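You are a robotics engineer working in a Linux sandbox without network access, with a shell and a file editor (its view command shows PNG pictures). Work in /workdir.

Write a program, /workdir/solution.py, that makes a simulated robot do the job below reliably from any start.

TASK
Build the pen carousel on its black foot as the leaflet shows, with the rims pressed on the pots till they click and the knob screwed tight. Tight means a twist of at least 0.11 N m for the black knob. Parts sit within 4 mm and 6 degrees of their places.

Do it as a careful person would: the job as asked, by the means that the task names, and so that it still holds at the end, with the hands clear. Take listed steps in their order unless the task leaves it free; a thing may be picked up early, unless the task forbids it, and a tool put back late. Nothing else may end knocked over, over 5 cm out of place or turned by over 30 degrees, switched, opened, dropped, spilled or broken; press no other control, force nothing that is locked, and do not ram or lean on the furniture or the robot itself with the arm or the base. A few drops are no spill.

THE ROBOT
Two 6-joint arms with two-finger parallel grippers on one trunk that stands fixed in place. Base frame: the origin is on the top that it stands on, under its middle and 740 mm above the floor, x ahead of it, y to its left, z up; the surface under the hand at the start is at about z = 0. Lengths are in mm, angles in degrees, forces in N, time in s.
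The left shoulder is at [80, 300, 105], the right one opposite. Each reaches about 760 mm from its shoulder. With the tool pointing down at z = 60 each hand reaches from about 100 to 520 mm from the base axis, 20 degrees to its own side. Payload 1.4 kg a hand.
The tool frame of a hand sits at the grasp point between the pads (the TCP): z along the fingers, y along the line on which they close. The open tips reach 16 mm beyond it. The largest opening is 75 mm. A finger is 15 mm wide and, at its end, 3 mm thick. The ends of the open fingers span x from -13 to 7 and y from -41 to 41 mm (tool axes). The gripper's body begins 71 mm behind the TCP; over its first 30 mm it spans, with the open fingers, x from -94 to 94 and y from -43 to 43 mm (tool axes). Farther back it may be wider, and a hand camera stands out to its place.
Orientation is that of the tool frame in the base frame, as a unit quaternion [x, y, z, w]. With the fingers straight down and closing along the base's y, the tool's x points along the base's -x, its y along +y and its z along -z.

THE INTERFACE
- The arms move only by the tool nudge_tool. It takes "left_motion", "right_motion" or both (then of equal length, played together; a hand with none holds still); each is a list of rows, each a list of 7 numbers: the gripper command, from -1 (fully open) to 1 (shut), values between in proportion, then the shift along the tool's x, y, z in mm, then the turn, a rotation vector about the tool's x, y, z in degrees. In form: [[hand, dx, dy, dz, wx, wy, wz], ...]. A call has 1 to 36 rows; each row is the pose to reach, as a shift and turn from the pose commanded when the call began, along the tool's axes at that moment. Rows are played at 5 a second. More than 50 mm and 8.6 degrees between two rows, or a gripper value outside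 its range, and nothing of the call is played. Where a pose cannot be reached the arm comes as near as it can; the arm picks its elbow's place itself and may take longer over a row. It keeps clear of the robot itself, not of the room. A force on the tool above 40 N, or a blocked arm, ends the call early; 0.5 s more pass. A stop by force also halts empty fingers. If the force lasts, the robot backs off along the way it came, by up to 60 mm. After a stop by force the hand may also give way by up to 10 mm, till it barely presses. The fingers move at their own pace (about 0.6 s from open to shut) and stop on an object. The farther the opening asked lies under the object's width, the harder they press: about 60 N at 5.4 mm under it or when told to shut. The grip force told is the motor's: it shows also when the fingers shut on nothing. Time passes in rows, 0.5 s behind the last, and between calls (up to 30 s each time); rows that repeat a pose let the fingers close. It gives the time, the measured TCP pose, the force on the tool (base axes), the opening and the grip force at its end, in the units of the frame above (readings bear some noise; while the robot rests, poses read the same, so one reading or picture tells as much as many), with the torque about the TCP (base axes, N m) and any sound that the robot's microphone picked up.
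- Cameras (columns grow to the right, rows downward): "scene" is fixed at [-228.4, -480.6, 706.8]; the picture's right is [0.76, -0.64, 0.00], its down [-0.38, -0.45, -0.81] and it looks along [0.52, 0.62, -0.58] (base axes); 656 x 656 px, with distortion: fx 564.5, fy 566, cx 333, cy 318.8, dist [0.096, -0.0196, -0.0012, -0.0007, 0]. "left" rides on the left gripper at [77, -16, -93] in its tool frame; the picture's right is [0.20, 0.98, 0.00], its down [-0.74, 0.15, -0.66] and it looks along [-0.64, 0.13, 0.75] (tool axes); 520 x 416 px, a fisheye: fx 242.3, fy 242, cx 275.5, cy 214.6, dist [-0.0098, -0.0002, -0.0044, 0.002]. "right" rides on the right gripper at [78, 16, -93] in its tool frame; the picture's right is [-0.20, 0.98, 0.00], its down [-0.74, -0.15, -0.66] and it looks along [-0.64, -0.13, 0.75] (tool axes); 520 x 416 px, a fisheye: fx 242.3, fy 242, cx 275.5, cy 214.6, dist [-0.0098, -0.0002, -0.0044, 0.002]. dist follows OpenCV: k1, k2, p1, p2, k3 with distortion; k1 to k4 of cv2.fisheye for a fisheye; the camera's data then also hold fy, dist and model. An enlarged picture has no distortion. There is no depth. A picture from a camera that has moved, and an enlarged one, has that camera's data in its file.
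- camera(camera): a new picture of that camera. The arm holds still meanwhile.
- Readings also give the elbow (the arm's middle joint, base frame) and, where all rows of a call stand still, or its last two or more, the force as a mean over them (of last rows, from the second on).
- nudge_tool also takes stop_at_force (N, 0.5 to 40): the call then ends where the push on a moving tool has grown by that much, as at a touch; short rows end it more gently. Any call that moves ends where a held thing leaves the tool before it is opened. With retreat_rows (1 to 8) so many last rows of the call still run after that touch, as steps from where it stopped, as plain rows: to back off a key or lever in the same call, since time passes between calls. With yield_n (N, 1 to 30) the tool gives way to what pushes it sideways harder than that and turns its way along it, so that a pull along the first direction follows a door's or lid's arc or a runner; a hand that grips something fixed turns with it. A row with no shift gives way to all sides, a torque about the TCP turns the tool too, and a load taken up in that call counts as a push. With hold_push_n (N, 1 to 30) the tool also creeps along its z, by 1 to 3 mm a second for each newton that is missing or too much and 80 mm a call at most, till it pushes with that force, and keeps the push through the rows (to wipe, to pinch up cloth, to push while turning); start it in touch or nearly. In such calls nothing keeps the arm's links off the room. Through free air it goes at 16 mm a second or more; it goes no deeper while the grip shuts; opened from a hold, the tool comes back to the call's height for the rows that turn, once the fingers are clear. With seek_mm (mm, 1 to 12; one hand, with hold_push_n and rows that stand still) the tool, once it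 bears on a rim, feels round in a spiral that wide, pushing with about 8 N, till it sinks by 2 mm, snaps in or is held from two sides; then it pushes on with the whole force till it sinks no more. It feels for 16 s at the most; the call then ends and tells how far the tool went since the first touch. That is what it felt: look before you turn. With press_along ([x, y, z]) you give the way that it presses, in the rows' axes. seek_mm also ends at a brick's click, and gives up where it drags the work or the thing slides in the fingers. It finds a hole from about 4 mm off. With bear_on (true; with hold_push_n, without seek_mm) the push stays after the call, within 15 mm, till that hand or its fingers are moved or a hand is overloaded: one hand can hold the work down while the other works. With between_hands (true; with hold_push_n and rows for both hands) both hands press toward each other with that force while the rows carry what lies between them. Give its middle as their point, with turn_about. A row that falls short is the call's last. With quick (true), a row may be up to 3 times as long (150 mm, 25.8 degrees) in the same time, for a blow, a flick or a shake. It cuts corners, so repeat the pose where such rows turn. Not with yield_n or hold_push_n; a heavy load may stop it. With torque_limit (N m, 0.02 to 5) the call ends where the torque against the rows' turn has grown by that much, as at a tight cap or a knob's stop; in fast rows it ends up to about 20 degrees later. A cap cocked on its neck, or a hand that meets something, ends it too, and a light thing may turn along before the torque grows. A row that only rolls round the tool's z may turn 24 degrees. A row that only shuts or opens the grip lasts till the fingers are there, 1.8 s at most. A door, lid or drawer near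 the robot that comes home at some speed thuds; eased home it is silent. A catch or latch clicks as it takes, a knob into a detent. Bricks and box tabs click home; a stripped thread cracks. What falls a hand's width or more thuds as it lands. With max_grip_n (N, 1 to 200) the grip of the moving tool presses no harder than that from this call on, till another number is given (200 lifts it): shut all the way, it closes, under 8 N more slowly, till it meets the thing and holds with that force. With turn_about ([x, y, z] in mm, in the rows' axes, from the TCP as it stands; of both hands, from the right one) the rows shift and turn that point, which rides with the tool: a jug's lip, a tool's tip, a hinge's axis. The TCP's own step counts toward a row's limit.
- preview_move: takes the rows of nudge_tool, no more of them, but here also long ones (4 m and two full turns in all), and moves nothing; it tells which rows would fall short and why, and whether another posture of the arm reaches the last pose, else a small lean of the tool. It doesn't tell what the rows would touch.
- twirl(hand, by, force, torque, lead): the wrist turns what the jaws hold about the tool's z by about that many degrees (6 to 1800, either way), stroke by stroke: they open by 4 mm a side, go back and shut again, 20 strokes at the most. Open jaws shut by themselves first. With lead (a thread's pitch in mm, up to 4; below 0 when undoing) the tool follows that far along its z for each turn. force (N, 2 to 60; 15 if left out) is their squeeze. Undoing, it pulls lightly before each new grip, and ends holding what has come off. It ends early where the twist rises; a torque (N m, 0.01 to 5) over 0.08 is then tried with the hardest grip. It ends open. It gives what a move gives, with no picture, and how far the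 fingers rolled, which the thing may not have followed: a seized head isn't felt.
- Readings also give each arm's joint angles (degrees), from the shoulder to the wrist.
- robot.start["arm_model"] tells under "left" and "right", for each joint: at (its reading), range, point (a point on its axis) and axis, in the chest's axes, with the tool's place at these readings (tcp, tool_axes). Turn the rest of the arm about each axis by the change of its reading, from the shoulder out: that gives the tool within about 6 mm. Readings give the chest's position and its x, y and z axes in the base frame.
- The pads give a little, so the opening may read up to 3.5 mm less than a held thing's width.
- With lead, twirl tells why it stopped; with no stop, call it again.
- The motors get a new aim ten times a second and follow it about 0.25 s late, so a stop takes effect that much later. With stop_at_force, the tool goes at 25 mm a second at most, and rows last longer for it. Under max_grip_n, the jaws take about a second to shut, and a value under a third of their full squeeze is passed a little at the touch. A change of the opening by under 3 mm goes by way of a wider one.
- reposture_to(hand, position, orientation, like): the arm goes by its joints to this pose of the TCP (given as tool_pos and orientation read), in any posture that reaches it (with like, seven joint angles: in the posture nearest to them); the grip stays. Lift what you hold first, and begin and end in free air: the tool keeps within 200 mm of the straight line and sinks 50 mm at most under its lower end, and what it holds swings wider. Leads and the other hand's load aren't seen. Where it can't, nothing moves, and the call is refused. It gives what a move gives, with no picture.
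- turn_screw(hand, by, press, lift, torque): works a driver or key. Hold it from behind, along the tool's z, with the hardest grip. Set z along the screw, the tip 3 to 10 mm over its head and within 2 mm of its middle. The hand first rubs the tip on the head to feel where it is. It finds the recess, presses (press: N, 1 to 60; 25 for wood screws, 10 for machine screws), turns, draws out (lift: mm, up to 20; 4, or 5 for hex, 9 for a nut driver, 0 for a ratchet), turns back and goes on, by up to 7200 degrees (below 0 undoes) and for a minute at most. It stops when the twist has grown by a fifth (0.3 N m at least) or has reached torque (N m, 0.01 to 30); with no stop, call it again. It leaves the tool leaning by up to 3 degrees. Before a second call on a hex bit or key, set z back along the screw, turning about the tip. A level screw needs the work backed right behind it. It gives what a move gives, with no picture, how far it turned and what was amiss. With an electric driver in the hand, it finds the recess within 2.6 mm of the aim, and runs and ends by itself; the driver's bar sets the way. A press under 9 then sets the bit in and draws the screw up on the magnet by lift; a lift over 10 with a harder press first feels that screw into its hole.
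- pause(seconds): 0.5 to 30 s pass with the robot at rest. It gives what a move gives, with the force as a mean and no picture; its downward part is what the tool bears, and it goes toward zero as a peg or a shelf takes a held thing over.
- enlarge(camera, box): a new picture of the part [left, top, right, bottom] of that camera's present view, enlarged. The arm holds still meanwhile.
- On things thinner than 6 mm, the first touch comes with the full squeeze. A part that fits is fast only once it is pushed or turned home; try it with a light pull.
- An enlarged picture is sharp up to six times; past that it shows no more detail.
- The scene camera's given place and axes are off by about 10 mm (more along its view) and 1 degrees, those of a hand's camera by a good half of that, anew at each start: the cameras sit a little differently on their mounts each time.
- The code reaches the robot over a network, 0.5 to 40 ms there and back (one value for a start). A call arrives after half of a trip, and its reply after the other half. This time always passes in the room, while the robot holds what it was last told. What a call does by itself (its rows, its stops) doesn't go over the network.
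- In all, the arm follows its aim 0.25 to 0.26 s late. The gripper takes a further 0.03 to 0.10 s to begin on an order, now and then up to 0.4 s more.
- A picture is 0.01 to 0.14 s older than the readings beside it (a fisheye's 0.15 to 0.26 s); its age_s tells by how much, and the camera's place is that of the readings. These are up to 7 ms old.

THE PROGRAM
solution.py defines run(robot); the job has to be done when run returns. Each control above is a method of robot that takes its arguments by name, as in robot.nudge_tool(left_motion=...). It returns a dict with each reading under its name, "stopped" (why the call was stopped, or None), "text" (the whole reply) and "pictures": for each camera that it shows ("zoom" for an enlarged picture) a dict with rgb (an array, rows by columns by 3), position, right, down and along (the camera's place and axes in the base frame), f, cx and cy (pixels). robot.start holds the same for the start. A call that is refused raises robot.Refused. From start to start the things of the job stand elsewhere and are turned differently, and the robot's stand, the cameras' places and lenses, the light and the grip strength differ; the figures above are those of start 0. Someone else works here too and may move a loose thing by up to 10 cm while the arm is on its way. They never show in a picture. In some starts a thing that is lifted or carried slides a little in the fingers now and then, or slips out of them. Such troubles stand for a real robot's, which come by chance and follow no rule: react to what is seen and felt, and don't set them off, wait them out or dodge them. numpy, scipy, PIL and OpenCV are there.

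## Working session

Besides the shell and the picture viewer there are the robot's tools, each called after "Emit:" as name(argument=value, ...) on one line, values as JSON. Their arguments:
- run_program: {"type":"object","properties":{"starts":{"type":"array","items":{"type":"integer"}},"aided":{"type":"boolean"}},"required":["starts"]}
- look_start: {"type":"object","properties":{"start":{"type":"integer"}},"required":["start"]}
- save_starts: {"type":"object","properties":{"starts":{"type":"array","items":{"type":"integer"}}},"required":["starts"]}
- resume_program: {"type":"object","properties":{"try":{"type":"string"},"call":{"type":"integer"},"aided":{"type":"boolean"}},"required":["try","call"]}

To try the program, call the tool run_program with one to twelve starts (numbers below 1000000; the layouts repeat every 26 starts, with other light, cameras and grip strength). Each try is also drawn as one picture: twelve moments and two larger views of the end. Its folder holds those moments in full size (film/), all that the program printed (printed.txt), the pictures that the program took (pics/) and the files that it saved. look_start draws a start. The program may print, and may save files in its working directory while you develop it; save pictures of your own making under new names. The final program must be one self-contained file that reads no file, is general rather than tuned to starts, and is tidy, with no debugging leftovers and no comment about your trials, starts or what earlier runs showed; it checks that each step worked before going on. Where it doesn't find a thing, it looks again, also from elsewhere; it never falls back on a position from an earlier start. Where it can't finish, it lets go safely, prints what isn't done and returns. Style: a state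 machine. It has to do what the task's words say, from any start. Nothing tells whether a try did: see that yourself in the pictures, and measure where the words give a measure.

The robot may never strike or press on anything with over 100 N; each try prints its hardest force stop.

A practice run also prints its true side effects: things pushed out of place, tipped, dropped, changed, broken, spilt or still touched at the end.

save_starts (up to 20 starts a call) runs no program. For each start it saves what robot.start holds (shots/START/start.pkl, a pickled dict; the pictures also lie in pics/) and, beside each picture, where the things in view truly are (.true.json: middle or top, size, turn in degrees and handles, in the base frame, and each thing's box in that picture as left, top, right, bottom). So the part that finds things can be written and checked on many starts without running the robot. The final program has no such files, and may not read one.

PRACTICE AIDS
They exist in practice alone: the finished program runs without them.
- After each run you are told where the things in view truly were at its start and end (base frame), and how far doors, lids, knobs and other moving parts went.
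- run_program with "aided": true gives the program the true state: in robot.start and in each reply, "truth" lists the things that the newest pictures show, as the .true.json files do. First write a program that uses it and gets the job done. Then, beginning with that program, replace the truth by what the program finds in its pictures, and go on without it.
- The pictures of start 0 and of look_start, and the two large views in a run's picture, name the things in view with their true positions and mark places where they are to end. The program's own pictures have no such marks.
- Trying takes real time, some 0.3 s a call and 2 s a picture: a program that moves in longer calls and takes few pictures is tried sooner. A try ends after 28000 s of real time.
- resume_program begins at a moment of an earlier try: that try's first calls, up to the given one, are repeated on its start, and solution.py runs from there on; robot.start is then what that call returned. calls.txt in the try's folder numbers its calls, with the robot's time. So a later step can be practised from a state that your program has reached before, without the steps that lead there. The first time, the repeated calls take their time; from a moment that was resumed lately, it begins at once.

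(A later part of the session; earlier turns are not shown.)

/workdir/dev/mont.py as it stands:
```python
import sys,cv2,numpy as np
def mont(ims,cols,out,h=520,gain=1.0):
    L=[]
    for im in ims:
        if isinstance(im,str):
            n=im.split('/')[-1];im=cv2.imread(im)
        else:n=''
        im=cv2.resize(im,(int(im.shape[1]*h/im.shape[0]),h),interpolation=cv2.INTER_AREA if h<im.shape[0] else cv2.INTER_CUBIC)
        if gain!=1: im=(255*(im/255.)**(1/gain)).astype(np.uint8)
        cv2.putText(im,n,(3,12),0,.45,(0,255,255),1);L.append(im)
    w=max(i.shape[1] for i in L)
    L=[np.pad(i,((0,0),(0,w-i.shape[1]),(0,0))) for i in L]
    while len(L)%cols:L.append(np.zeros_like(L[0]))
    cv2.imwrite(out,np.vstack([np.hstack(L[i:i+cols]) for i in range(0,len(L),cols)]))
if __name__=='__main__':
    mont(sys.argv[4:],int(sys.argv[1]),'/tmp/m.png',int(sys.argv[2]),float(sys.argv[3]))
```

```bash
cd /workdir && cat src/70_planner.py
```

```text
# ---------------------------------------------------------------------------------------------
# Finding a free way
# ---------------------------------------------------------------------------------------------

HOVER = 14.0
AWKWARD = 3.0
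HOME = np.array([0.0, 175, 245, 0, 35, 0])


def pose_stance(arm, pose):
    """A hand's pose as a stance: the pads' bearing, distance and height from the arm, swivel, tilt and roll."""
    pad = transform(pose, PAD)
    azimuth, tilt, roll = Rotation.from_matrix(pose[:3, :3] @ rot_x(180)).as_euler("ZYX", degrees=True)
    bearing = heading(pad - arm.base)
    return np.array([bearing, norm((pad - arm.base)[:2]), pad[2], wrap(azimuth - bearing - 180), tilt, roll])


def stance_pose(arm, stance):
    bearing, distance, height, swivel, tilt, roll = stance
    rotation = hand_rotation(bearing + 180 + swivel, tilt, roll)
    return make_pose(arm.base * [1, 1, 0] + rot_z(bearing) @ [distance, 0, height] - rotation @ PAD, rotation)


def stance_gap(a, b):
    """About how far the hand's farthest corner travels between stances."""
    change = abs(a - b)
    around = change[..., 0] * RAD * np.maximum((a[..., 1] + b[..., 1]) / 2, 150)
    return np.hypot(around, norm(change[..., 1:3], axis=-1)) + 1.5 * norm(change[..., 3:], axis=-1)


def stance_line(arm, a, b, step=10):
    return [stance_pose(arm, stance) for stance in np.linspace(a, b, int(stance_gap(a, b) / step) + 2)[1:]]


def pick_pose(kind, pose, azimuth, tilt, height=0.0):
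    """The hand's pose at a height over its grip on a part.

    A part far out, or close to an arm's plate, is come at on a slant and taken with the edge of the pads.
    """
    pad = transform(pose, (kind.grip_height if lean(pose) < 135 else kind.height - kind.grip_height) * UP)
    pad[2] = max(pad[2], 11)
    back = rot_z(azimuth)[:, 0]
    way = UP + 0.3 * back * (int(tilt > 42) - int(tilt < 0))
    edge = min(max(tilt - 50, 0), 3) * (1.3 * UP + 0.8 * back) + [4 * (plate_gaps(pad) < 15), 0, 0]
    return hand_pose(pad + edge + height * way, azimuth, tilt)


class Planner:
    """Keeps one arm, and what it carries, clear of everything else; `alone` has the other arm at its home."""

    CLUTTER = 22

    def __init__(self, world, arm, opening, layout, ignore=(), load=None, alone=False):
        self.arm, self.opening = arm, opening
        self.hand = hand_balls(opening, arm.side)
        self.body = slice(2 * len(FINGER_BALLS), len(self.hand))
        if load:
            skin = transform(inverse(arm.pose) @ load.pose, load.kind.skin)
            self.hand = np.vstack([self.hand, np.c_[skin, np.full(len(skin), 1 + load.kind.radius / 25)]])
        self.columns = np.array([(0, 0, 28, 2000), (0, 0, 52, 80)] + [(*a.base[:2], 48, 130) for a in world.arms]
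                                + [column for thing, pose in layout.items() if thing not in ignore
                                   for column in thing.kind.columns(pose)])
        other = world.other(arm)
        self.other = other.bulk(other.home if alone else other.pose)
        self.fence, self.sides = world.fence, world.sides

    def _gaps(self, balls, columns):
        beside = norm(balls[:, None, :2] - columns[:, :2], axis=2) - columns[:, 2]
        above = balls[:, 2:3] - columns[:, 3]
        to_columns = np.hypot(np.maximum(beside, 0), np.maximum(above, 0)).min(1)
        return np.minimum(to_columns, ball_gaps(balls[:, :3], self.other)) - balls[:, 3]

    def check(self, pose):
        """The smallest gap round the arm at a pose (below 0 if it can't be there), and how awkward the pose is."""
        joints = self.arm.solve(pose)
        if joints is None:
            return -99.0, 0.0
        hand, links = np.c_[transform(pose, self.hand[:, :3]), self.hand[:, 3]], self.arm.links(joints)
        gaps = self._gaps(hand, self.columns)
        gaps[self.body] -= 2
        floor = (hand[self.body, 2] - hand[self.body, 3]).min()
        _, y, _, radius = np.vstack([hand, links]).T
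        wall = (np.minimum(y - self.sides[0], self.sides[1] - y) - radius).min()
        gap = min(gaps.min(), self._gaps(links[4:], self.columns).min() - 5, floor, wall,
                  own_gap(joints, self.arm.side, self.opening))
        outside = ((hand[:, :2] @ self.fence[:, :2].T + self.fence[:, 2]).max(1) + hand[:, 3]).max()
        cramp = np.minimum(joints - JOINT_LOW, JOINT_HIGH - joints).min()
        return gap, float(2 * ramp(floor, self.CLUTTER + 10, self.CLUTTER - 5) + 6 * ramp(outside, 35, 125)
                          + 2 * ramp(cramp, 10, 2) ** 2)

    def cost(self, poses):
        """The cost of the worst of these poses."""
        worst = 0.0
        for pose in poses:
            gap, awkward = self.check(pose)
            if gap < 1.5:
                return math.inf
            worst = max(worst, awkward + 5 * float(ramp(gap, 18, 0)) ** 2)
        return worst

    def _line_cost(self, a, b, least):
        cost = 0.0
        poses = stance_line(self.arm, a, b)
        for pose in poses[3::4] + [pose for index, pose in enumerate(poses) if index % 4 != 3]:
            gap, awkward = self.check(pose)
            if gap < least:
                return math.inf
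            cost += 0.3 * awkward + 4 * float(ramp(gap, 35, 5)) ** 2
        return cost / len(poses)

    def way(self, goal):
        """Poses that lead from where the hand is to a goal, or None."""
        ends = [pose_stance(self.arm, pose) for pose in (self.arm.pose, goal)]
        gaps = [self.check(pose)[0] for pose in (self.arm.pose, goal)]
        if gaps[1] < 0:
            return None
        least = max(min(12, gaps[0] - 1, gaps[1] - 1), -5)
        nodes = [end + [0, -back, rise, 0, lean_back, 0] for end in ends for rise in (30, 70, 120, 180)
                 for back, lean_back in ((0, 0), (0, 15), (50, 0))]
        bearings = np.linspace(ends[0][0], ends[1][0], 3)
        nodes += [np.array([bearing, distance, height, 0, tilt, 0]) for bearing in bearings
                  for distance in (200, 300, 420) for height, tilt in ((150, 25), (230, 35), (300, 50))]
        nodes = np.array(ends + [node for node in nodes if self.check(stance_pose(self.arm, node))[0] > least])
        costs = stance_gap(nodes[:, None], nodes) + 25
        checked = set()
        while True:
            _, before = dijkstra(costs, indices=1, return_predecessors=True)
            if before[0] < 0:
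                return None
            route = [0]
            while route[-1] != 1:
                route.append(before[route[-1]])
            legs = list(zip(route, route[1:]))
            fresh = [leg for leg in legs if frozenset(leg) not in checked]
            if not fresh:
                return [stance_line(self.arm, nodes[a], nodes[b]) for a, b in legs]
            a, b = fresh[0]
            checked.add(frozenset((a, b)))
            costs[a, b] = costs[b, a] = costs[a, b] * (1 + self._line_cost(nodes[a], nodes[b], least))


@dataclass
class Step:
    """Where a part goes: to `seat`, in the axes of the part of an earlier step or (None) of the table.

    It begins to engage `depth` above its seat.
    """

    kind: Kind
    after: object
    seat: np.ndarray
    depth: float
    thing: Thing | None = None
    done: bool = False

    @property
    def support(self):
        return self.after and self.after.thing

    def target(self, layout):
        return transform(layout[self.support], self.seat) if self.after else self.seat


@dataclass
class Grasp:
    """How a part is moved: the hand's tilt and its azimuth at both ends.

    It is let go `slide` over its seat; the hand can turn the knob by `sweep` to either side.
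    A fallen part is turned on the way, as the hand comes to its `new_tilt`.
    """

    cost: float
    thing: Thing = None
    arm: Arm = None
    tilt: float = 0.0
    pick_azimuth: float = 0.0
    place_azimuth: float = 0.0
    slide: float = 0.0
    sweep: float = 0.0
    pick_cost: float = math.inf
    step: Step = None
    new_tilt: float | None = None


class GraspPlanner:
    """Chooses the arm and the hand's angles for moving a part, with the parts laid out as given."""

    TILTS = (-25, -12, 0, 10, 15, 20, 25, 30, 35, 40, 45, 48, 51, 53)
    TUMBLES = ((45, -45), (45, -38), (-37, 46), (-25, 62), (-15, 70))
    SWIVELS = sorted(range(-120, 121, 15), key=abs)

    def __init__(self, world, layout):
        self.world, self.layout = world, layout

    def _azimuths(self, arm, position):
        bearing = 15 * round(heading(position - arm.base) / 15)
        return [(bearing + 180 + swivel, (swivel / 90) ** 2) for swivel in self.SWIVELS]

    def picks(self, thing, arm, tilt, limit, ignore=(), azimuths=None):
        """Yields (cost, azimuth) for the ways to pick a part up that cost less than `limit`."""
        kind, pose = thing.kind, self.layout[thing]
        planner = Planner(self.world, arm, kind.opening, self.layout, (thing, *ignore), alone=True)
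        failed = [grasp for grasp in self.world.failed_grasps if grasp.thing is thing and grasp.arm is arm]
        for azimuth, cost in self._azimuths(arm, pose[:3, 3]) if azimuths is None else azimuths:
            cost += sum(2 * ramp(abs(wrap(azimuth - grasp.pick_azimuth)) + 2 * abs(tilt - grasp.tilt), 60, 0)
                        for grasp in failed)
            if cost < limit:
                cost += planner.cost(pick_pose(kind, pose, azimuth, tilt, height) for height in (0, 32, 16))
                if cost < limit:
                    yield cost, azimuth

    def places(self, thing, step, arm, tilt, limit):
        """Yields (cost, azimuth, slide, sweep). The first parts slide the last way down, as the post meets the palm."""
        kind, position = thing.kind, step.target(self.layout)
        ignore = (thing, *(self.world.all(DISH) if kind is COLLAR and step.support else ()),
                  *([step.support] if kind is RIM else ()))
        planner = Planner(self.world, arm, kind.opening, self.layout, ignore, alone=True)
        pad = position + kind.grip_height * UP

        def cost_at(azimuths, heights):
            return planner.cost(hand_pose(pad + height * UP, azimuth, tilt) for azimuth in azimuths for height in heights)

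        for azimuth, cost in self._azimuths(arm, position):
            if cost >= limit:
                return
            slide = sweep = 0
            if kind in (RING, TURNTABLE) and step.support:
                slide = next((height for height in range(0, 100, 4)
                              if planner.check(hand_pose(pad + height * UP, azimuth, tilt))[0] > 4), 100)
            cost += slide / 40 + cost_at([azimuth], np.linspace(step.depth + HOVER + 6, slide + 12 * (slide > 0), 4))
            if kind is KNOB and step.support and cost < limit:
                extra, sweep = min((cost_at(azimuth + np.linspace(-half - 3, half + 3, 7), (0, step.depth)) + 240 / half - 4, half)
                                   for half in (60, 50, 40, 25))
                cost += extra
            if cost < limit:
                yield cost, azimuth, slide, sweep

    def best(self, thing, step, enough=0.0):
        """The cheapest way to bring a part to a step's seat; the search ends early at one that is cheap enough."""
        best = Grasp(math.inf)
        ideal = 10 if thing.kind is RIM else 28
        tilts = [tilt for tilt in self.TILTS if tilt >= 0 or not step.support]
        for tilt, arm in itertools.product(sorted(tilts, key=lambda tilt: abs(tilt - ideal)), self.world.arms):
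            base = ((tilt - ideal) / 25) ** 2 + norm(step.target(self.layout) - arm.base) / 1500
            picks = sorted(self.picks(thing, arm, tilt, best.cost - base))
            places = list(self.places(thing, step, arm, tilt, best.cost - base - picks[0][0])) if picks else []
            for (pick, start), (place, end, slide, sweep) in itertools.product(picks, places):
                cost = base + pick + place + (thing.kind is TURNTABLE) * abs(wrap(end - start, 120)) / 5
                if cost < best.cost:
                    best = Grasp(cost, thing, arm, tilt, start, end, slide, sweep, pick, step)
            if best.pick_cost < enough:
                break
        return best

    def choose(self, step, things, enough):
        """The grasp for a step. Of like parts, those near the foot go first, as they get harder to reach."""
        grasps = []
        for thing in sorted(things, key=lambda thing: norm(self.layout[thing][:3, 3] - self.world.foot.position)):
            grasps.append(self.best(thing, step, enough))
            if grasps[-1].pick_cost < AWKWARD:
                return grasps[-1]
            grasps[-1].thing = thing
        return min(grasps, key=lambda grasp: grasp.cost, default=Grasp(math.inf))

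    def free_spots(self, thing):
        """Spots on the table with room for a part, the roomiest and handiest first."""
        foot = self.world.foot.position
        spots = np.array([foot * [1, 1, 0] + (x, y, 0) for x in range(-300, 301, 25) for y in range(-300, 301, 25)])
        columns = np.array([(0, 0, 60, 0), (*foot[:2], TURNTABLE.radius + 10, 0)]
                           + [(*arm.base[:2], 110, 0) for arm in self.world.arms]
                           + [(*lost.last_seen[:2], 70, 0) for lost in self.world.things
                              if not lost.known and lost.last_seen is not None]
                           + [column for other, pose in self.layout.items() if other is not thing
                              for column in other.kind.columns(pose)])
        room = (cdist(spots[:, :2], columns[:, :2]) - columns[:, 2]).min(1) - thing.kind.radius
        inside = -(spots[:, :2] @ self.world.ground[:, :2].T + self.world.ground[:, 2]).max(1) - thing.kind.radius
        arm = min(self.world.arms, key=lambda arm: norm(arm.base - foot))
        costs = abs(norm((spots - arm.base)[:, :2], axis=1) - 350) / 100 - np.minimum(room, 60) / 20 - np.minimum(inside, 30) / 30
        chosen = []
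        for index in np.argsort(costs):
            if room[index] > 18 and inside[index] > 0 and all(norm(spots[index] - spot) > 40 for spot in chosen):
                chosen.append(spots[index])
        return chosen[:16]

    def set_aside(self, thing, worth):
        """The best way to move a part to a free spot, with `worth(pose)` as the further cost of having it there."""
        best, least = None, math.inf
        for spot in self.free_spots(thing):
            later = worth(make_pose(spot))
            if later < least:
                grasp = self.best(thing, Step(thing.kind, None, spot, 0), enough=1)
                if later + grasp.cost < least:
                    best, least = grasp, later + grasp.cost
                    if least - grasp.pick_cost < 2:
                        break
        return best

    def _with(self, thing, pose):
        return GraspPlanner(self.world, {**self.layout, thing: pose})

    def _tumble_picks(self, thing, tilts):
        """The cheapest grasp on a fallen part for each arm and each pair of tilts, so that it turns the right way."""
        pose, grasps = self.layout[thing], []
        for arm, (tilt, new_tilt) in itertools.product(self.world.arms, tilts):
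            ends = (0, 180) if thing.kind in TUBES or tilt == new_tilt else (0,) if new_tilt < tilt else (180,)
            azimuths = [(heading(pose[:3, 2]) + end, 0) for end in ends] if lean(pose) < 135 else None
            for cost, azimuth in sorted(self.picks(thing, arm, tilt, math.inf, azimuths=azimuths))[:1]:
                grasps.append(Grasp(cost + (90 - abs(new_tilt - tilt)) / 10, thing, arm, tilt, azimuth, new_tilt=new_tilt))
        return sorted(grasps, key=lambda grasp: grasp.cost)

    def tumble(self, thing):
        """The best way to bring a fallen part a quarter turn nearer to upright, or to lay it where that can be done."""
        best, spots = Grasp(math.inf), self.free_spots(thing)
        for grasp in self._tumble_picks(thing, self.TUMBLES + ((0, 0), (30, 30))):
            held = hand_rotation(grasp.pick_azimuth, grasp.tilt).T @ self.layout[thing][:3, :3]
            planner = Planner(self.world, grasp.arm, thing.kind.opening, self.layout, (thing,), alone=True)
            places = []
            for spot in spots if grasp.cost < best.cost else ():
                for azimuth, cost in self._azimuths(grasp.arm, spot):
                    pose = thing.kind.at_rest(spot, hand_rotation(azimuth, grasp.new_tilt) @ held)
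                    cost += planner.cost(pick_pose(thing.kind, pose, azimuth, grasp.new_tilt, height) for height in (0, 40))
                    places.append((grasp.cost + cost, azimuth, spot, pose))
            for cost, azimuth, spot, pose in sorted(places, key=lambda place: place[0])[:20]:
                if cost < best.cost and lean(pose) > 45:
                    further = self._with(thing, pose)._tumble_picks(thing, self.TUMBLES)
                    cost += further[0].cost + 5 if further else math.inf
                if cost < best.cost:
                    best = replace(grasp, cost=cost, place_azimuth=azimuth, step=Step(thing.kind, None, spot, 0))
        return best

    def can_pick(self, thing, ignore=()):
        return any(next(self.picks(thing, arm, tilt, math.inf, ignore), None)
                   for tilt, arm in itertools.product(self.TILTS, self.world.arms))


def forecast(world, steps):
    """Plays the open steps through in thought. Yields each with its grasp and the layout at its turn."""
    layout = world.layout()
    loose = world.standing()
    for step in steps:
        things = [thing for thing in loose if thing.kind is step.kind]
        if step.done or not things or step.support is None:
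            continue
        grasp = GraspPlanner(world, layout).choose(step, things, enough=1)
        step.thing = grasp.thing
        yield step, grasp, layout
        loose.remove(step.thing)
        layout = {**layout, step.thing: make_pose(step.target(layout), layout[step.thing][:3, :3])}


def next_grasp(world, steps, may_clear):
    """The next move: the leaflet's next step, or first setting aside a part that would be hard to get at."""
    now = GraspPlanner(world, world.layout())
    current = next(step for step in steps if not step.done)
    for thing, pose in now.layout.items():
        grasp = now.tumble(thing) if lean(pose) > 45 else Grasp(math.inf)
        if grasp.cost < math.inf:
            return grasp
    for step, grasp, layout in forecast(world, steps) if may_clear else ():
        thing = step.thing
        reach = norm((thing.position - world.foot.position)[:2]) - thing.kind.radius
        crowds = current.kind is TURNTABLE and step is not current and thing.kind.height > 20 and reach < TURNTABLE.radius + 7
        trace("forecast", thing.kind.name, round(grasp.pick_cost, 1), crowds) if crowds or grasp.pick_cost > 1 else 0
        if not crowds and grasp.pick_cost < AWKWARD:
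            continue
        if now.can_pick(thing):
            movers = [thing]
        else:
            movers = [other for other in world.standing() if other.kind not in (TURNTABLE, current.kind)
                      and other is not thing and norm(other.position - thing.position) < 220 and now.can_pick(thing, [other])]
        for mover in movers:
            def worth(pose):
                cost = GraspPlanner(world, {**layout, mover: pose}).best(thing, step, enough=0.5).pick_cost
                return cost if cost < AWKWARD else math.inf if mover is thing else 3

            aside = now.set_aside(mover, worth)
            if aside and (crowds or aside.pick_cost < grasp.pick_cost - 1):
                return aside
    grasp = now.choose(current, [thing for thing in world.standing() if thing.kind is current.kind], enough=0)
    if grasp.cost == math.inf:
        raise Setback(f"no hand can bring the {current.kind.name} to its place")
    return grasp
```

```bash
cd /workdir && cat src/80_scout.py && cat src/90_builder.py
```

```text
# ---------------------------------------------------------------------------------------------
# Finding the parts
# ---------------------------------------------------------------------------------------------

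class Scout:
    """Looks for the parts whose places aren't known, and has each find confirmed from a second side."""

    TILE = 150.0

    def __init__(self, world):
        self.world = world
        spots = np.array([(x, y, 0) for x in np.arange(0, 800, SPOT_STEP) for y in np.arange(-700, 701, SPOT_STEP)])
        self.spots = spots[cdist(spots, [arm.base for arm in world.arms]).min(1) < 740]
        self.mistakes, self.sought = [], set()

    def missing(self):
        return [thing for thing in self.world.things if not thing.known]

    def middle(self):
        known = self.world.known()
        return np.mean([thing.position for thing in known], 0) if known else np.array([350.0, 0, 0])

    def _occupied(self, kind, middle, but=None):
        """Whether another part is there. A part that has fallen may lie on the wide, flat ones."""
        fallen = any(thing.last_seen is not None for thing in self.world.all(kind))
        return any(norm(thing.middle - middle) < (0.5 if fallen else 0.8) * (thing.kind.radius + kind.radius)
                   for thing in self.world.known()
                   if thing is not but and not (fallen and thing.kind in (FOOT, TURNTABLE)))

    def _mistaken(self, kind, middle):
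        return sum(kind is other and norm(middle - place) < 20 for other, place in self.mistakes) > 1

    def scan(self, view, spots):
        """Takes the best candidates in a picture for the missing parts."""
        fallen = {thing.kind for thing in self.missing() if thing.last_seen is not None}
        found = [(quality, kind, pose) for kind in dict.fromkeys(thing.kind for thing in self.missing())
                 for quality, pose in self.world.candidates(view, kind, spots, kind in fallen)]
        for quality, kind, pose in sorted(found, key=lambda item: -item[0]):
            thing = next((thing for thing in self.missing() if thing.kind is kind), None)
            middle = transform(view.camera.frame().pose @ pose, kind.middle)
            if thing and not self._occupied(kind, middle) and not self._mistaken(kind, middle):
                trace("found", kind.name, middle, round(lean(view.camera.frame().pose @ pose)), round(quality, 2))
                if not self.world.adopt(thing, view, pose):
                    thing.forget()

    def scan_tiles(self, camera, spots):
        """Goes over the spots in enlarged pictures, in their order."""
        spots = spots[camera.lens.shows(transform(inverse(camera.frame().pose), spots))]
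        spots = spots[~self.world.screen(camera)(spots + 15 * UP)]
        while len(spots) and self.missing():
            near = spots[norm(spots - spots[0], axis=1) < 1.5 * self.TILE]
            inside = norm(spots - (near.mean(0) + spots[0]) / 2, axis=1) < self.TILE
            corners = (spots[inside, None] + box_corners((-40, 40), (-40, 40), (0, 60))).reshape(-1, 3)
            self.scan(camera.close_up(corners), self.spots[cdist(self.spots, spots[inside]).min(1) < 1.1 * SPOT_STEP])
            spots = spots[~inside]

    def confirm(self):
        """Drops the finds that close-ups don't bear out."""
        for thing in self.world.known():
            looks, results = self.world.close_looks(thing), []
            while not thing.confirmed and len(results) < len(self.world.cameras):
                results.append(next(looks, None))
            doubled = results and self._occupied(thing.kind, thing.middle, but=thing)
            if doubled or (False in results and not thing.confirmed):
                trace("dropped", thing.kind.name, thing.middle)
                self.mistakes.append((thing.kind, thing.middle))
                thing.forget()
        self.world.draw_fence()

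    def around(self, middles, radius):
        gaps = cdist(self.spots[:, :2], np.array(middles)[:, :2]).min(1)
        return self.spots[np.argsort(gaps)][:np.sum(gaps < radius)]

    def look_from(self, arm, turn, distance, height, swivel, tilt):
        """Looks with a hand's camera from a stance toward the parts, or one farther out if that isn't free."""
        world = self.world
        planner = Planner(world, arm, arm.opening, world.layout())
        bearing = heading(self.middle() - arm.base) + turn * arm.side
        for farther in (0, 40, 80, 120):
            pose = stance_pose(arm, [bearing, distance + farther, height, swivel * arm.side, tilt, 0])
            if planner.check(pose)[0] > 15 and planner.way(pose):
                arm.travel(pose)
                self.look_round(arm)
                return

    def look_round(self, arm):
        for camera in (arm.camera, self.world.scene):
            if camera.arm or self.missing():
                view = camera.wide()
                self.world.track_all(view)
                self.scan(view, self.around([self.middle()], 450))

    def survey(self):
        """Finds the parts in the scene camera, then lets each hand look at them, which calibrates it."""
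        world = self.world
        self.scan(world.scene.wide(), self.spots)
        self.scan_tiles(world.scene, self.around([self.middle()], 330 if len(world.known()) > 3 else 900))
        for arm in world.arms:
            self.look_from(arm, 8, 175, 245, 0, 35)
            self.look_from(arm, -12, 200, 215, 20, 22)
            arm.go_home()
            self.look_round(arm)
        self.confirm()

    def search(self, needed):
        """Looks for missing parts: where they were last, then all round, then from other places.

        Parts that were sought in vain before get only a glance, till one of their kind is needed.
        """
        world = self.world
        if not needed and self.sought.issuperset(self.missing()):
            self.scan(world.scene.wide(), self.around([self.middle()], 450))
            self.confirm()
            return
        hints = [thing.last_seen for thing in self.missing() if thing.last_seen is not None]
        for spots in ([self.around(hints, 140)] if hints else []) + [self.around([self.middle()], 380)]:
            for camera in world.cameras:
                if self.missing():
                    self.scan_tiles(camera, spots)
                    self.confirm()
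        for arm in sorted(world.arms, key=lambda arm: norm(arm.base - self.middle())):
            far = min(norm(self.middle() - arm.base), 400)
            for turn, distance, swivel in ((0, 175, 0), (-35, 220, 0), (35, 220, 0), (-25, far, 45), (25, far, -45)):
                if self.missing():
                    world.other(arm).go_home()
                    self.look_from(arm, turn, distance, 235, swivel, 35 if swivel else 25)
                    self.scan_tiles(world.scene, self.around(hints or [self.middle()], 140 if hints else 330))
                    self.confirm()
        self.mistakes, self.sought = [], set(self.missing())


# ---------------------------------------------------------------------------------------------
# The job
# ---------------------------------------------------------------------------------------------

TIGHT = 0.11
THREAD = 6 * 360
State = enum.Enum("State", "START SURVEY PLAN APPROACH GRIP CARRY LINE_UP INSERT PRESS TURN REGRIP TIGHTEN "
                           "RELEASE CHECK RECOVER FINISH END")


def leaflet(foot):
    """The steps of the leaflet."""
    base = Step(FOOT, None, np.zeros(3), 0, foot, done=True)
    steps, height = [], FOOT_TOP
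    for kind in (RING, TURNTABLE, SLEEVE, DISH, COLLAR):
        steps.append(Step(kind, base, height * UP, POST_TOP - height))
        height += DISH_FLOOR if kind is DISH else kind.height
    pots = [Step(POT, steps[1], place + DISC_TOP * UP, SOCKET_TOP - DISC_TOP) for place in SOCKETS]
    rims = [Step(RIM, pot, (POT.height - RIM_DEPTH) * UP, RIM_DEPTH) for pot in pots]
    return steps[:2] + pots + rims + steps[2:] + [Step(KNOB, base, KNOB_SEAT * UP, POST_TOP - KNOB_SEAT)]


class Builder:
    """The state machine. Each state is a method that gives the next state; a Setback leads to RECOVER."""

    def __init__(self, robot):
        self.robot = robot
        self.world = World(robot)
        self.scout = Scout(self.world)
        self.steps = leaflet(self.world.foot)
        self.grasp = self.arm = self.thing = self.step = None
        self.setbacks = self.retries = self.set_aside = self.screwed = 0
        self.surveyed = self.snug = False
        self.origin = None

    def run(self, state=State.START):
        while state is not State.END:
            trace("STATE", state.name, self)
            try:
                state = getattr(self, state.name.lower())()
            except (Setback, self.robot.Refused) as setback:
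                print(f"Setback: {setback}")
                self.setbacks += 1
                state = State.END if state is State.FINISH else State.RECOVER if self.setbacks < 16 else State.FINISH

    # Helpers

    def gives_up(self):
        return self.setbacks >= 10 or self.set_aside >= 20

    def lacking(self, step):
        """The kind of part that has to be found before a step can be taken, if any."""
        if not self.world.foot.known:
            return FOOT
        return None if any(thing.known and not thing.built_in for thing in self.world.all(step.kind)) else step.kind

    def over_part(self, height):
        """The hand's pose for gripping the part, raised by a height."""
        pose, azimuth = self.thing.pose, self.grasp.pick_azimuth
        if 45 < lean(pose) < 135:
            azimuth += wrap(heading(pose[:3, 2]) - azimuth, 180)
        return pick_pose(self.thing.kind, pose, azimuth, self.grasp.tilt, height)

    def over_seat(self, height, turn=0.0):
        """The hand's pose that holds the part at a height over its seat, and the part's bottom in tool axes."""
        held, kind = inverse(self.arm.pose) @ self.thing.pose, self.thing.kind
        if self.grasp.new_tilt is None:
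            (x, y, z), bottom = held[:3, 2:].T
            rotation = hand_rotation(self.grasp.place_azimuth + turn, math.asin(-x) / RAD, math.atan2(-y, -z) / RAD)
        else:
            rotation = hand_rotation(self.grasp.place_azimuth, self.grasp.new_tilt)
            middle = transform(held, kind.middle)
            bottom = middle + rotation[2] * ((transform(held, kind.skin) - middle) @ rotation[2]).min()
        return make_pose(self.seat() + height * UP - rotation @ bottom, rotation), bottom

    def seat(self):
        return self.step.target(self.world.layout())

    def off_seat(self):
        return self.thing.position - self.seat()

    def turned(self):
        return wrap(heading(self.arm.pose[:3, 0]) - self.grasp.place_azimuth)

    def look_closely(self, slid=0.0):
        """Measures the part in a close-up of the hand's camera, allowing for more sliding if it isn't found."""
        view = self.arm.camera.close_up(self.thing.corners(), 15)
        for amount in (slid, 2.5) if slid else (0,):
            if amount:
                self.thing.may_have_slid(amount)
            if self.world.track(view, self.thing):
                return True
        return False

    def lower(self, height, speed):
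        """Lowers the part to a height over its seat, easing it on where it catches."""
        arm = self.arm
        pose, bottom = self.over_seat(height)
        for attempt in range(4):
            if attempt > 1:
                arm.wiggle()
            played = arm.straight(pose, speed, free=False)
            arm.check_grip()
            miss = arm.miss(pose, bottom)
            trace("down", attempt, height, miss, arm.force)
            if not played or miss[2] > (-4 if attempt else -2.5) or norm(miss[:2]) > 4:
                break
        if not played or norm(miss) > 5.5:
            raise Setback(f"the {self.thing.kind.name} meets something on its way down")

    def has_gone_in(self, height):
        """Whether the part is seen at a height over its seat. A second camera is asked before it says no."""
        world, thing = self.world, self.thing
        for camera in (self.arm.camera, world.scene, world.other(self.arm).camera):
            if camera is self.arm.camera:
                self.look_closely(slid=0.7)
                world.track_all(camera.wide(), but=thing)
            elif world.exposure(camera, thing) > 0.3:
                thing.may_have_slid()
                world.track(camera.close_up(thing.corners(), 15), thing)
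            off = self.off_seat() - height * UP
            trace("off", off, lean(thing.pose))
            trace("truth", world, [thing])
            if norm(off[:2]) < 4 and off[2] < 5 and lean(thing.pose) < 10:
                return True
        return False

    def take_hold(self, squeeze):
        arm, thing, kind = self.arm, self.thing, self.thing.kind
        arm.shut(squeeze)
        if not arm.grips(kind):
            thing.lose()
            raise Setback(f"the fingers have missed the {kind.name}")
        held = inverse(arm.pose) @ thing.pose
        axis = held[:3, 2]
        gripped = held[:3, 3] + axis * ((PAD - held[:3, 3]) @ axis)
        squared = Rotation.from_rotvec(np.cross(axis, unit(axis * [1, 0, 1]))).as_matrix()
        thing.put(make_pose(gripped * [1, 0, 1], squared) @ shifted(held, -gripped), [0.5, 0.5, 0.5, 1, 1, 0], arm)

    def look_at_load(self, slid):
        """Measures how the part sits in the fingers, and where its support is, with all the cameras that can."""
        world, thing, support = self.world, self.thing, self.step.support
        self.arm.check_grip()
        found = [self.look_closely(slid)]
        results = [world.track_all(self.arm.camera.wide(), but=thing)]
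        for camera in (world.scene, world.other(self.arm).camera) if support or not any(found) else ():
            if world.exposure(camera, thing) > 0.3:
                results.append(world.track_all(camera.close_up(np.vstack([thing.corners(), (support or thing).corners()]))))
                found.append(results[-1][thing])
        trace("truth", world, [thing, support or thing])
        if not any(found):
            raise Setback(f"the {thing.kind.name} isn't seen in the fingers")
        if support:
            self.check_foot(results)

    def check_foot(self, results):
        """Finds the foot again if none of these pictures has shown any part of the carousel in its place."""
        world = self.world
        built = [thing for thing in world.things if thing.built_in]
        if any(result[thing] for result in results for thing in built) or any(world.inspect(thing) for thing in built):
            return
        world.foot.loosen([35, 35, 0, 0, 0, 15 * world.turntable.built_in])
        view = world.scene.close_up(world.foot.position + box_corners((-160, 160), (-160, 160), (0, POST_TOP)))
        if any(world.track(view, thing) for thing in (world.turntable, world.foot) if thing.built_in):
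            world.track_all(view)
        raise Setback("the foot is no longer where it was")

    def check_loose_parts(self, *views):
        """Forgets the loose parts that are no longer where they were."""
        results = [self.world.track_all(view) for view in views]
        for thing in results[0]:
            answers = [result[thing] for result in results]
            if not thing.built_in and False in answers and True not in answers and self.world.inspect(thing) is False:
                thing.lose()
                raise Setback(f"the {thing.kind.name} is no longer where it was")
        self.check_foot(results)

    # States

    def start(self):
        for arm in self.world.arms:
            arm.synchronise()
            arm.asked_opening = FULL_OPENING
            start = pose_stance(arm, arm.pose)
            raised = start + [0, -30, max(0, 160 - start[2]), 0, 10, 0]
            stances = [start, raised, np.r_[raised[:2], HOME[2:]], HOME]
            poses = [pose for a, b in zip(stances, stances[1:]) for pose in stance_line(arm, a, b)]
            arm.glide([pose for pose in poses if arm.solve(pose) is not None], 38)
            if not self.world.find_fingers(arm):
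                self.world.find_fingers(arm)
        return State.SURVEY

    def survey(self):
        self.scout.survey()
        self.surveyed = True
        return State.PLAN

    def plan(self):
        world = self.world
        current = next((step for step in self.steps if not step.done), None)
        if current is None or self.gives_up():
            return State.FINISH
        if self.scout.missing():
            self.scout.search(needed=self.lacking(current))
        if self.lacking(current):
            raise Setback(f"the {self.lacking(current).name} isn't found")
        world.foot.built_in = True
        self.grasp = grasp = next_grasp(world, self.steps, may_clear=self.set_aside < 10)
        self.arm, self.thing, self.step, self.retries = grasp.arm, grasp.thing, grasp.step, 0
        trace("PLAN", grasp.thing.kind.name, grasp.thing.position[:2], "->", self.seat(), grasp.arm.name, grasp.tilt, grasp.pick_azimuth, grasp.place_azimuth, grasp.slide, grasp.new_tilt, round(grasp.pick_cost, 1), round(grasp.cost, 1))
        world.other(self.arm).go_home()
        return State.APPROACH

    def approach(self):
        world, arm, thing = self.world, self.arm, self.thing
        arm.asked_opening = min(thing.kind.opening, FULL_OPENING)
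        planner = Planner(world, arm, arm.asked_opening, world.layout())
        lookouts = [stance_pose(arm, pose_stance(arm, self.over_part(0)) * [1, 1, 0, 1, 1, 1] + [0, -back, 125, 0, 0, 0])
                    for back in (0, 30, 60)]
        arm.travel(next((pose for pose in lookouts if planner.check(pose)[0] > 10), self.over_part(32)))
        self.check_loose_parts(arm.camera.wide(), world.scene.close_up(np.vstack([t.corners() for t in world.known()])))
        arm.travel(self.over_part(32))
        if not (world.track_all(arm.camera.wide())[thing] or world.inspect(thing)):
            thing.lose()
            raise Setback(f"the {thing.kind.name} is no longer where it was")
        arm.settle(self.over_part(32), within=2.5, height_within=4, tries=2)
        return State.GRIP

    def grip(self):
        world, arm, thing, kind = self.world, self.arm, self.thing, self.thing.kind
        arm.straight(self.over_part(0), 8, free=False)
        if not (self.look_closely() or world.inspect(thing)):
            thing.lose()
            raise Setback(f"the {kind.name} isn't between the fingers")
        if arm.settle(self.over_part(0), within=1.2, tries=3) > 3:
            raise Setback(f"the fingers don't get round the {kind.name}")
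        trace("pad", transform(inverse(thing.pose) @ arm.pose, PAD))
        self.origin = thing.middle * [1, 1, 0]
        lifted = self.over_part(32)
        self.take_hold(kind.squeeze)
        arm.straight(lifted, 12, free=False)
        arm.check_grip()
        return State.CARRY

    def carry(self):
        self.look_closely(slid=1)
        trace("truth", self.world, [self.thing])
        self.arm.check_grip()
        self.arm.travel(self.over_seat(self.step.depth + HOVER)[0])
        return State.LINE_UP

    def line_up(self):
        arm, height = self.arm, self.step.depth + 7
        within = 1.1 if self.thing.kind is POT else 0.7
        for attempt in range(4):
            self.look_at_load(0.3 if attempt else 1.0)
            miss = norm(arm.miss(*self.over_seat(height))[:2])
            if not self.step.support or (miss < within + 0.2 * (attempt + 1) and lean(self.thing.pose) < 2):
                return State.INSERT
            left = arm.settle(*self.over_seat(height), within, height_within=3)
            if attempt and miss < 2 and left < within + 0.2 * attempt:
                return State.INSERT
        raise Setback(f"the {self.thing.kind.name} doesn't come to rest over its place")

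    def insert(self):
        thing, step = self.thing, self.step
        self.world.heard = ""
        last = {RIM: 2.0, KNOB: step.depth - 3}.get(thing.kind, self.grasp.slide + 1) if step.support else 1.0
        for height in [step.depth - 18] * int(step.depth - 18 > last + 8) + [last]:
            entering = height > step.depth - 30
            self.lower(height, 4 if entering else 7)
            if entering and step.support and not self.has_gone_in(height):
                raise Setback(f"the {thing.kind.name} hasn't gone in")
        return {RIM: State.PRESS, KNOB: State.TURN}.get(thing.kind, State.RELEASE) if step.support else State.RELEASE

    def press(self):
        arm, joints = self.arm, self.arm.joints
        pose, bottom = self.over_seat(0)
        for force in (1.5, 3, 4.5, 6, 8, 10, 12):
            if "snap" in self.world.heard or norm(arm.miss(pose, bottom)) > 10:
                break
            arm.push(joints, -force * UP, bottom)
            trace("press", force, arm.miss(pose, bottom), arm.force)
        arm.relax()
        if "snap" not in self.world.heard:
            raise Setback("the rim hasn't clicked")
        return State.RELEASE

    def turn(self):
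        """One stroke of running the knob down, with a light grip that cannot drag the foot about."""
        height = self.off_seat()[2] - (1.0 if self.screwed else 2.0)
        poses = [self.over_seat(height, turn)[0] for turn in np.linspace(self.turned(), -self.grasp.sweep, 25)]
        self.screwed += self.turned() + self.grasp.sweep
        ran_free = self.arm.glide(poses, 38, free=False, torque_limit=0.08)
        self.snug = (not ran_free and height < 1.5) or self.screwed > 1.15 * THREAD
        trace("turned", self.screwed, ran_free, self.off_seat(), self.arm.torque)
        return State.REGRIP

    def regrip(self):
        world, arm, knob = self.world, self.arm, self.thing
        azimuths = self.grasp.place_azimuth + np.linspace(self.turned(), self.grasp.sweep, 25)
        knob.put(make_pose(self.step.seat + self.off_seat()[2] * UP), [0.4, 0.4, 1, 1, 1, 0], world.foot)
        arm.set_opening(KNOB.width + 12)
        if self.screwed > 1.8 * THREAD:
            raise Setback("the knob doesn't come tight")
        arm.glide([pick_pose(KNOB, knob.pose, azimuth, self.grasp.tilt) for azimuth in azimuths], 38)
        world.track_all(arm.camera.wide(), but=knob)
        arm.settle(pick_pose(KNOB, knob.pose, azimuths[-1], self.grasp.tilt), within=1.2, tries=2)
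        self.take_hold(40 if self.snug else 6)
        self.look_closely(slid=0.3)
        trace("truth", world, [knob, world.foot])
        return State.TIGHTEN if self.snug else State.TURN

    def tighten(self):
        """Turns on in small steps, reading the twist from how far the soft wrist stays behind."""
        arm, start, axis = self.arm, self.arm.pose, self.thing.position
        self.screwed += 2 * self.grasp.sweep
        twists = []
        for turn in np.arange(2, 2 * self.grasp.sweep, 2):
            pose = make_pose(axis, rot_z(-turn)) @ shifted(start, -axis)
            arm.glide([pose], 20, free=False)
            twists.append(-pose_twist(pose @ inverse(arm.pose))[5] * arm.TWIST_PER_DEGREE)
            trace("step", turn, round(twists[-1], 2), arm.torque, arm.force)
            if np.sum(np.greater(twists, 2.7 * TIGHT)) >= 2 or np.sum(np.greater(twists, 1.7 * TIGHT)) >= 12:
                arm.relax()
                self.look_closely(slid=0.3)
                if self.off_seat()[2] > 2.5:
                    raise Setback("the knob is stuck over its seat")
                return State.RELEASE
        self.snug = twists[-1] > TIGHT / 2 or self.screwed > 1.15 * THREAD
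        return State.REGRIP

    def release(self):
        arm, thing, step = self.arm, self.thing, self.step
        pose = thing.pose
        arm.set_opening(thing.kind.width + 12)
        turns = thing.kind is TURNTABLE
        if step.support:
            yaw = heading((inverse(step.support.pose) @ pose)[:3, 0])
            thing.put(make_pose(step.seat, rot_z(yaw)), [0.5, 0.5, 1, 0.7, 0.7, 4 * turns], step.support)
        else:
            pose = thing.kind.at_rest(transform(pose, thing.kind.middle), pose[:3, :3])
            thing.lay(pose, [3, 3, 0.2, 0.15, 0.15, 4] if lean(pose) < 45 else [8, 8, 1.5, 3, 3, 6])
        top = max(step.depth + 12, thing.kind.height - thing.kind.grip_height + 24)
        arm.rise(max(self.seat()[2] + top - pose[2, 3], 28 + thing.kind.radius * (lean(pose) > 45)), 16)
        return State.CHECK

    def check(self):
        world, thing, step = self.world, self.thing, self.step
        if step.support:
            world.foot.loosen([0.4, 0.4, 0, 0, 0, 0])
            if world.turntable.built_in:
                world.turntable.loosen([0.1, 0.1, 0, 0.2, 0.2, 2])
        if not (world.track_all(self.arm.camera.wide())[thing] or world.inspect(thing)):
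            self.arm.go_home()
            if not (world.track_all(self.arm.camera.wide())[thing] or world.inspect(thing)):
                thing.lose()
                raise Setback(f"the {thing.kind.name} isn't in its place")
        trace("truth", world, [thing, world.foot])
        step.thing, step.done, thing.built_in = thing, True, step.support is not None
        self.set_aside += not thing.built_in
        self.setbacks *= not thing.built_in
        return State.PLAN

    def recover(self):
        """Tries again with what is in the fingers; after two tries it is put back, to be gripped anew."""
        arm, thing = self.arm, self.thing
        if arm is None:
            return State.PLAN if self.surveyed else State.SURVEY
        over_seat = thing.known and norm(self.off_seat()[:2]) < 25
        if over_seat and thing.kind is KNOB and self.screwed and not thing.built_in and not self.gives_up():
            return State.REGRIP
        if thing.held and arm.grips(thing.kind) and self.retries < 5 and not self.screwed:
            self.retries += 1
            if over_seat:
                arm.rise(max(self.step.depth + HOVER - self.off_seat()[2], 5))
            if self.retries > 2 or self.gives_up():
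                self.step, self.grasp.place_azimuth = Step(thing.kind, None, self.origin, 0), self.grasp.pick_azimuth
                self.grasp.new_tilt = self.grasp.new_tilt and self.grasp.tilt
            return State.CARRY
        if thing.held:
            thing.lose()
        elif thing.known:
            self.world.failed_grasps.append(self.grasp)
        self.arm, self.screwed = None, 0
        arm.set_opening(max(arm.opening + 10, arm.asked_opening))
        arm.rise(max(125 - arm.pose[2, 3], 30))
        return State.PLAN

    def finish(self):
        for arm in self.world.arms:
            try:
                arm.go_home()
            except Setback:
                arm.rise(60)
        for step in self.steps:
            if not step.done:
                print(f"Not done: the {step.kind.name} isn't fitted.")
            elif self.world.inspect(step.thing) is False:
                print(f"Not sure: the {step.kind.name} isn't seen in its place any more.")
        trace("truth", self.world)
        return State.END


def run(robot):
    Builder(robot).run()
```

```bash
cd /workdir && ls dev && cat dev/ed.py dev/build.py dev/lib.py dev/tumble0.py dev/plan0.py
```

```text
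balls.py
bias.py
body.py
body2.py
build.py
cam.py
det.py
ed.py
errfit.py
fingerfit.py
fric.py
geo1.py
kin.py
lib.py
loc32.pkl
loc6.pkl
mont.py
ov.py
plan0.py
rows0.py
sb.sh
seg.sh
shape.py
steps.py
tr.sh
trace.py
tumble0.py
vis0.py
why.py
x4.py
x5.py
def edit(name,*pairs):
    import glob
    p=glob.glob(f'/workdir/src/*{name}*.py')[0];s=open(p).read()
    for old,new in zip(pairs[::2],pairs[1::2]):
        if isinstance(old,tuple):
            i=s.index(old[0]);j=s.index(old[1],i+1) if old[1] else len(s);s=s[:i]+new+s[j:]
        else:
            assert s.count(old)==1,(s.count(old),old);s=s.replace(old,new)
    open(p,'w').write(s)
"""build.py [extra dev scripts...] -> solution.py ; with no args builds the clean final file"""
import glob,sys,re
src=''.join(open(f).read() for f in sorted(glob.glob('/workdir/src/*.py')))
if len(sys.argv)>1:
    out=src+''.join('\n'+open(f).read() for f in sys.argv[1:] if f!='-')+'\n'+open('/workdir/dev/trace.py').read()
else:
    out=''.join(l for l in src.splitlines(True) if not l.lstrip().startswith('trace(') and '#DEV' not in l).rstrip('\n')+'\n'
compile(out,'solution.py','exec')
open('/workdir/solution.py','w').write(out);print(len(out.splitlines()),'lines')
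import glob,sys,json
sys.path.insert(0,'/workdir/dev')
for _f in sorted(glob.glob('/workdir/src/*.py'))+['/workdir/dev/trace.py']:exec(compile(open(_f).read(),_f,'exec'))
from mont import mont
class Fake:
    class Refused(Exception):pass
    def __init__(s,st):s.start=pickle.load(open(f'/workdir/shots/{st}/start.pkl','rb'))
def truth_of(st):
    T={}
    for c in('scene','left','right'):
        for t in json.load(open(f'/workdir/shots/{st}/pics/000_{c}.true.json'))['things']:T[(t['name'],tuple(t['centre']))]=t
    T=list(T.values())
    if not any(t['name']=='carousel foot' for t in T):T.append(dict(name='carousel foot',centre=[300,120,84],yaw=-90))
    return T
def true_world(st):
    w=World(Fake(st));T=truth_of(st)
    for t in T:
        n=TNAME.get(t['name'])
        if n:
            th=[x for x in w.things if x.kind.name==n and not x.known][0]
            th.put(make_pose([*t['centre'][:2],0],rot_z(t['yaw'] if n=='turntable' else 0)),0.1);th.seen_closely,th.seen_from=True,[UP,-UP]
    w.draw_fence()
    for a in w.arms:a.joints=a.solve(stance_pose(a,HOME));a.command=a.joints.copy()
    return w
class Log:
    """a logged run as a robot that replays it"""
    class Refused(Exception):pass
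    def __init__(s,run):
        s.run=run;s.D=pickle.load(open(f'/workdir/runs/{run}/log.pkl','rb'));s.L=s.D['log'];s.n=0
        s.start=dict(s.L[0][2]);s.start['pictures']={k:{**v,'rgb':cv2.imread(glob.glob(f'/workdir/runs/{run}/pics/000_{k}.*g')[0])[...,::-1]} for k,v in s.start['pictures'].items()}
    def reply(s,n):
        r=s.L[n][2]
        if isinstance(r,str):raise s.Refused(r)
        return {**r,'pictures':{k:{**v,'rgb':cv2.imdecode(s.D['pics'][n],1)[...,::-1]} for k,v in r['pictures'].items()}}
    def truth(s,n):return [x for x in s.L[n][2].get('truth',[]) if x['name'] in TNAME]
    def world(s,n):
        cks=sorted(int(f.split('ck')[-1][:-4]) for f in glob.glob(f'/workdir/runs/{s.run}/ck*.pkl'));ck=[c for c in cks if c<=n]
        w=load_world(s,f'/workdir/runs/{s.run}/ck{ck[-1]}.pkl')[0] if ck else World(s)
        s.pose(w,n);return w
    def pose(s,w,n):
        while isinstance(s.L[n][2],str) or 'left_tool_pos' not in s.L[n][2]:n-=1
        for a in w.arms:a.read(s.L[n][2])
    def view(s,w,n):
        v=View(next(iter(s.reply(n)['pictures'].values())),[c for c in w.cameras if c.name==s.L[n][1]['camera']][0]);v.n=n;return v
"""offline: plan the righting of randomly fallen parts"""
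exec(open('/workdir/dev/lib.py').read())
trace=lambda *a:0
def goto(w,a,pose,load=None,op=75):
    legs=Planner(w,a,op,w.layout(),load=load).way(pose);a.joints=a.solve(pose,-20);return legs is not None
rng=np.random.default_rng(int(sys.argv[1]))
for it in range(int(sys.argv[2])):
    st=int(rng.integers(13));w=true_world(st);steps=leaflet(w.foot);w.foot.built_in=True;k=int(rng.choice([0,2,3,4,5,7,8,8,8,9,10,11]))
    for s in steps[:k]:
        s.thing=t=[t for t in w.standing() if t.kind is s.kind][0];t.put(make_pose(s.seat),0,s.support);t.built_in=s.done=True
    t=[t for t in w.standing() if t.kind is steps[k].kind][0];K=t.kind
    R=rot_x(180) if K in(RIM,DISH) or(K in(POT,KNOB) and rng.random()<.2) else rot_z(rng.uniform(0,360))@rot_y(90)
    C=np.array([c for o,p in w.layout().items() if o is not t for c in o.kind.columns(p)]+[(0,0,60,0),(60,300,80,0)])
    while True:
        u=rng.random();p=K.at_rest(t.position*u+(1-u)*w.foot.position+rng.normal(0,40,3),R)
        if min((norm(C[:,:2]-c[:2],axis=1)-C[:,2]-c[2]).min() for c in K.columns(p))>0:break
    t.put(p,0);out=[f'{st} {K.name} {t.middle[:2].astype(int)} lean {lean(p):.0f} room {min((norm(C[:,:2]-c[:2],axis=1)-C[:,2]-c[2]).min() for c in K.columns(p)):.0f}:'];t0=time.time()
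    for n in range(4):
        if lean(t.pose)<45:break
        for a in w.arms:a.joints=a.solve(a.home)
        g=GraspPlanner(w,w.layout()).tumble(t)
        if g.cost==math.inf:out.append('!!none');break
        a=g.arm;P0=t.pose;ok1=goto(w,a,pick_pose(K,P0,g.pick_azimuth,g.tilt,32),op=min(75,K.opening));a.joints=a.solve(pick_pose(K,P0,g.pick_azimuth,g.tilt));t.put(inverse(a.pose)@P0,0,a);a.joints=a.solve(pick_pose(K,P0,g.pick_azimuth,g.tilt,32))
        b=Builder.__new__(Builder);b.world,b.arm,b.thing,b.grasp,b.step=w,a,t,g,g.step
        ok2=goto(w,a,b.over_seat(HOVER)[0],t,K.width);P=b.over_seat(1)[0];gap=Planner(w,a,K.opening,w.layout()).check(P)[0];a.joints=a.solve(P,-20);t.put(K.at_rest(t.middle,t.pose[:3,:3]),0)
        out.append(f"{a.name[0]}{g.tilt}>{g.new_tilt}/{g.cost:.1f} gap{gap:.0f}{'' if ok1 and ok2 else '!!way%d%d'%(ok1,ok2)}")
    print(*out,f'{time.time()-t0:.0f}s',flush=True)
"""offline: start glide, homes, survey stances, and the whole plan on true layouts"""
exec(open('/workdir/dev/lib.py').read())
trace=lambda *a:0
def goto(w,a,pose,load=None,op=75):
    legs=Planner(w,a,op,w.layout(),load=load).way(pose)
    j=a.solve(pose,-20);a.joints=j;return legs is not None
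for st in map(int,sys.argv[1:]):
    w=true_world(st);t0=time.time();out=[]
    f=Fake(st)
    for a in w.arms:
        keep=a.joints;a.read(f.start);start=pose_stance(a,a.pose)
        raised=start+[0,-30,max(0,160-start[2]),0,10,0];S=[start,raised,np.r_[raised[:2],HOME[2:]],HOME]
        P=Planner(w,a,75,w.layout());g=[P.check(p)[0] for x,y in zip(S,S[1:]) for p in stance_line(a,x,y)]
        a.joints=keep;mid=np.mean([t.position for t in w.known()],0);looks=[]
        for turn,d,h,sw,ti in((8,175,245,0,35),(-12,200,215,20,22)):
            looks.append([int(P.check(stance_pose(a,[heading(mid-a.base)+turn*a.side,d+fa,h,sw*a.side,ti,0]))[0]) for fa in(0,40,80,120)])
        out.append(f"{a.name} glide {min(x for x in g if x>-90):.0f} home {pose_stance(a,a.home)[0]:.0f}/{P.check(a.home)[0]:.0f} {looks}")
    print(st,w.foot.position[:2],w.sides);out=[]
    steps=leaflet(w.foot);w.foot.built_in=True;n=0
    for a in w.arms:a.joints=a.solve(a.home)
    while not all(s.done for s in steps):
        t1=time.time()
        try:g=next_grasp(w,steps,n<8)
        except Setback as e:out.append('!!'+str(e));break
        a,t,s=g.arm,g.thing,g.step;o=w.other(a);ok=goto(w,o,o.home) if norm(o.miss(o.home))>20 else True
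        P0=t.pose;pick=hand_pose(t.position+t.kind.grip_height*UP,g.pick_azimuth,g.tilt)
        ok1=goto(w,a,pick_pose(t.kind,t.pose,g.pick_azimuth,g.tilt,32),op=min(75,t.kind.opening));a.joints=a.solve(pick);t.put(inverse(a.pose)@t.pose,0,a);a.joints=a.solve(pick_pose(t.kind,P0,g.pick_azimuth,g.tilt,32))
        seat=s.target(w.layout());place=hand_pose(seat+(t.kind.grip_height+s.depth+HOVER)*UP,g.place_azimuth,g.tilt)
        ok2=goto(w,a,place,t,t.kind.width);R=t.pose[:3,:3]
        if s.support:t.put(make_pose(s.seat,s.support.pose[:3,:3].T@R),0,s.support)
        else:t.put(make_pose(seat,R),0);n+=1
        s.thing,s.done,t.built_in=t,True,s.support is not None
        out.append(f"{'' if s.support else 'ASIDE-'}{t.kind.name[-4:]}:{a.name[0]}{g.tilt}{'~%d'%g.sweep if g.sweep else ''}/{g.pick_cost:.1f}/{g.cost:.1f}{'' if ok and ok1 and ok2 else '!!way%d%d%d'%(ok,ok1,ok2)}"+(f"({time.time()-t1:.0f}s)" if time.time()-t1>8 else ''))
    print('   ',*out,f'{time.time()-t0:.0f}s',flush=True)
```

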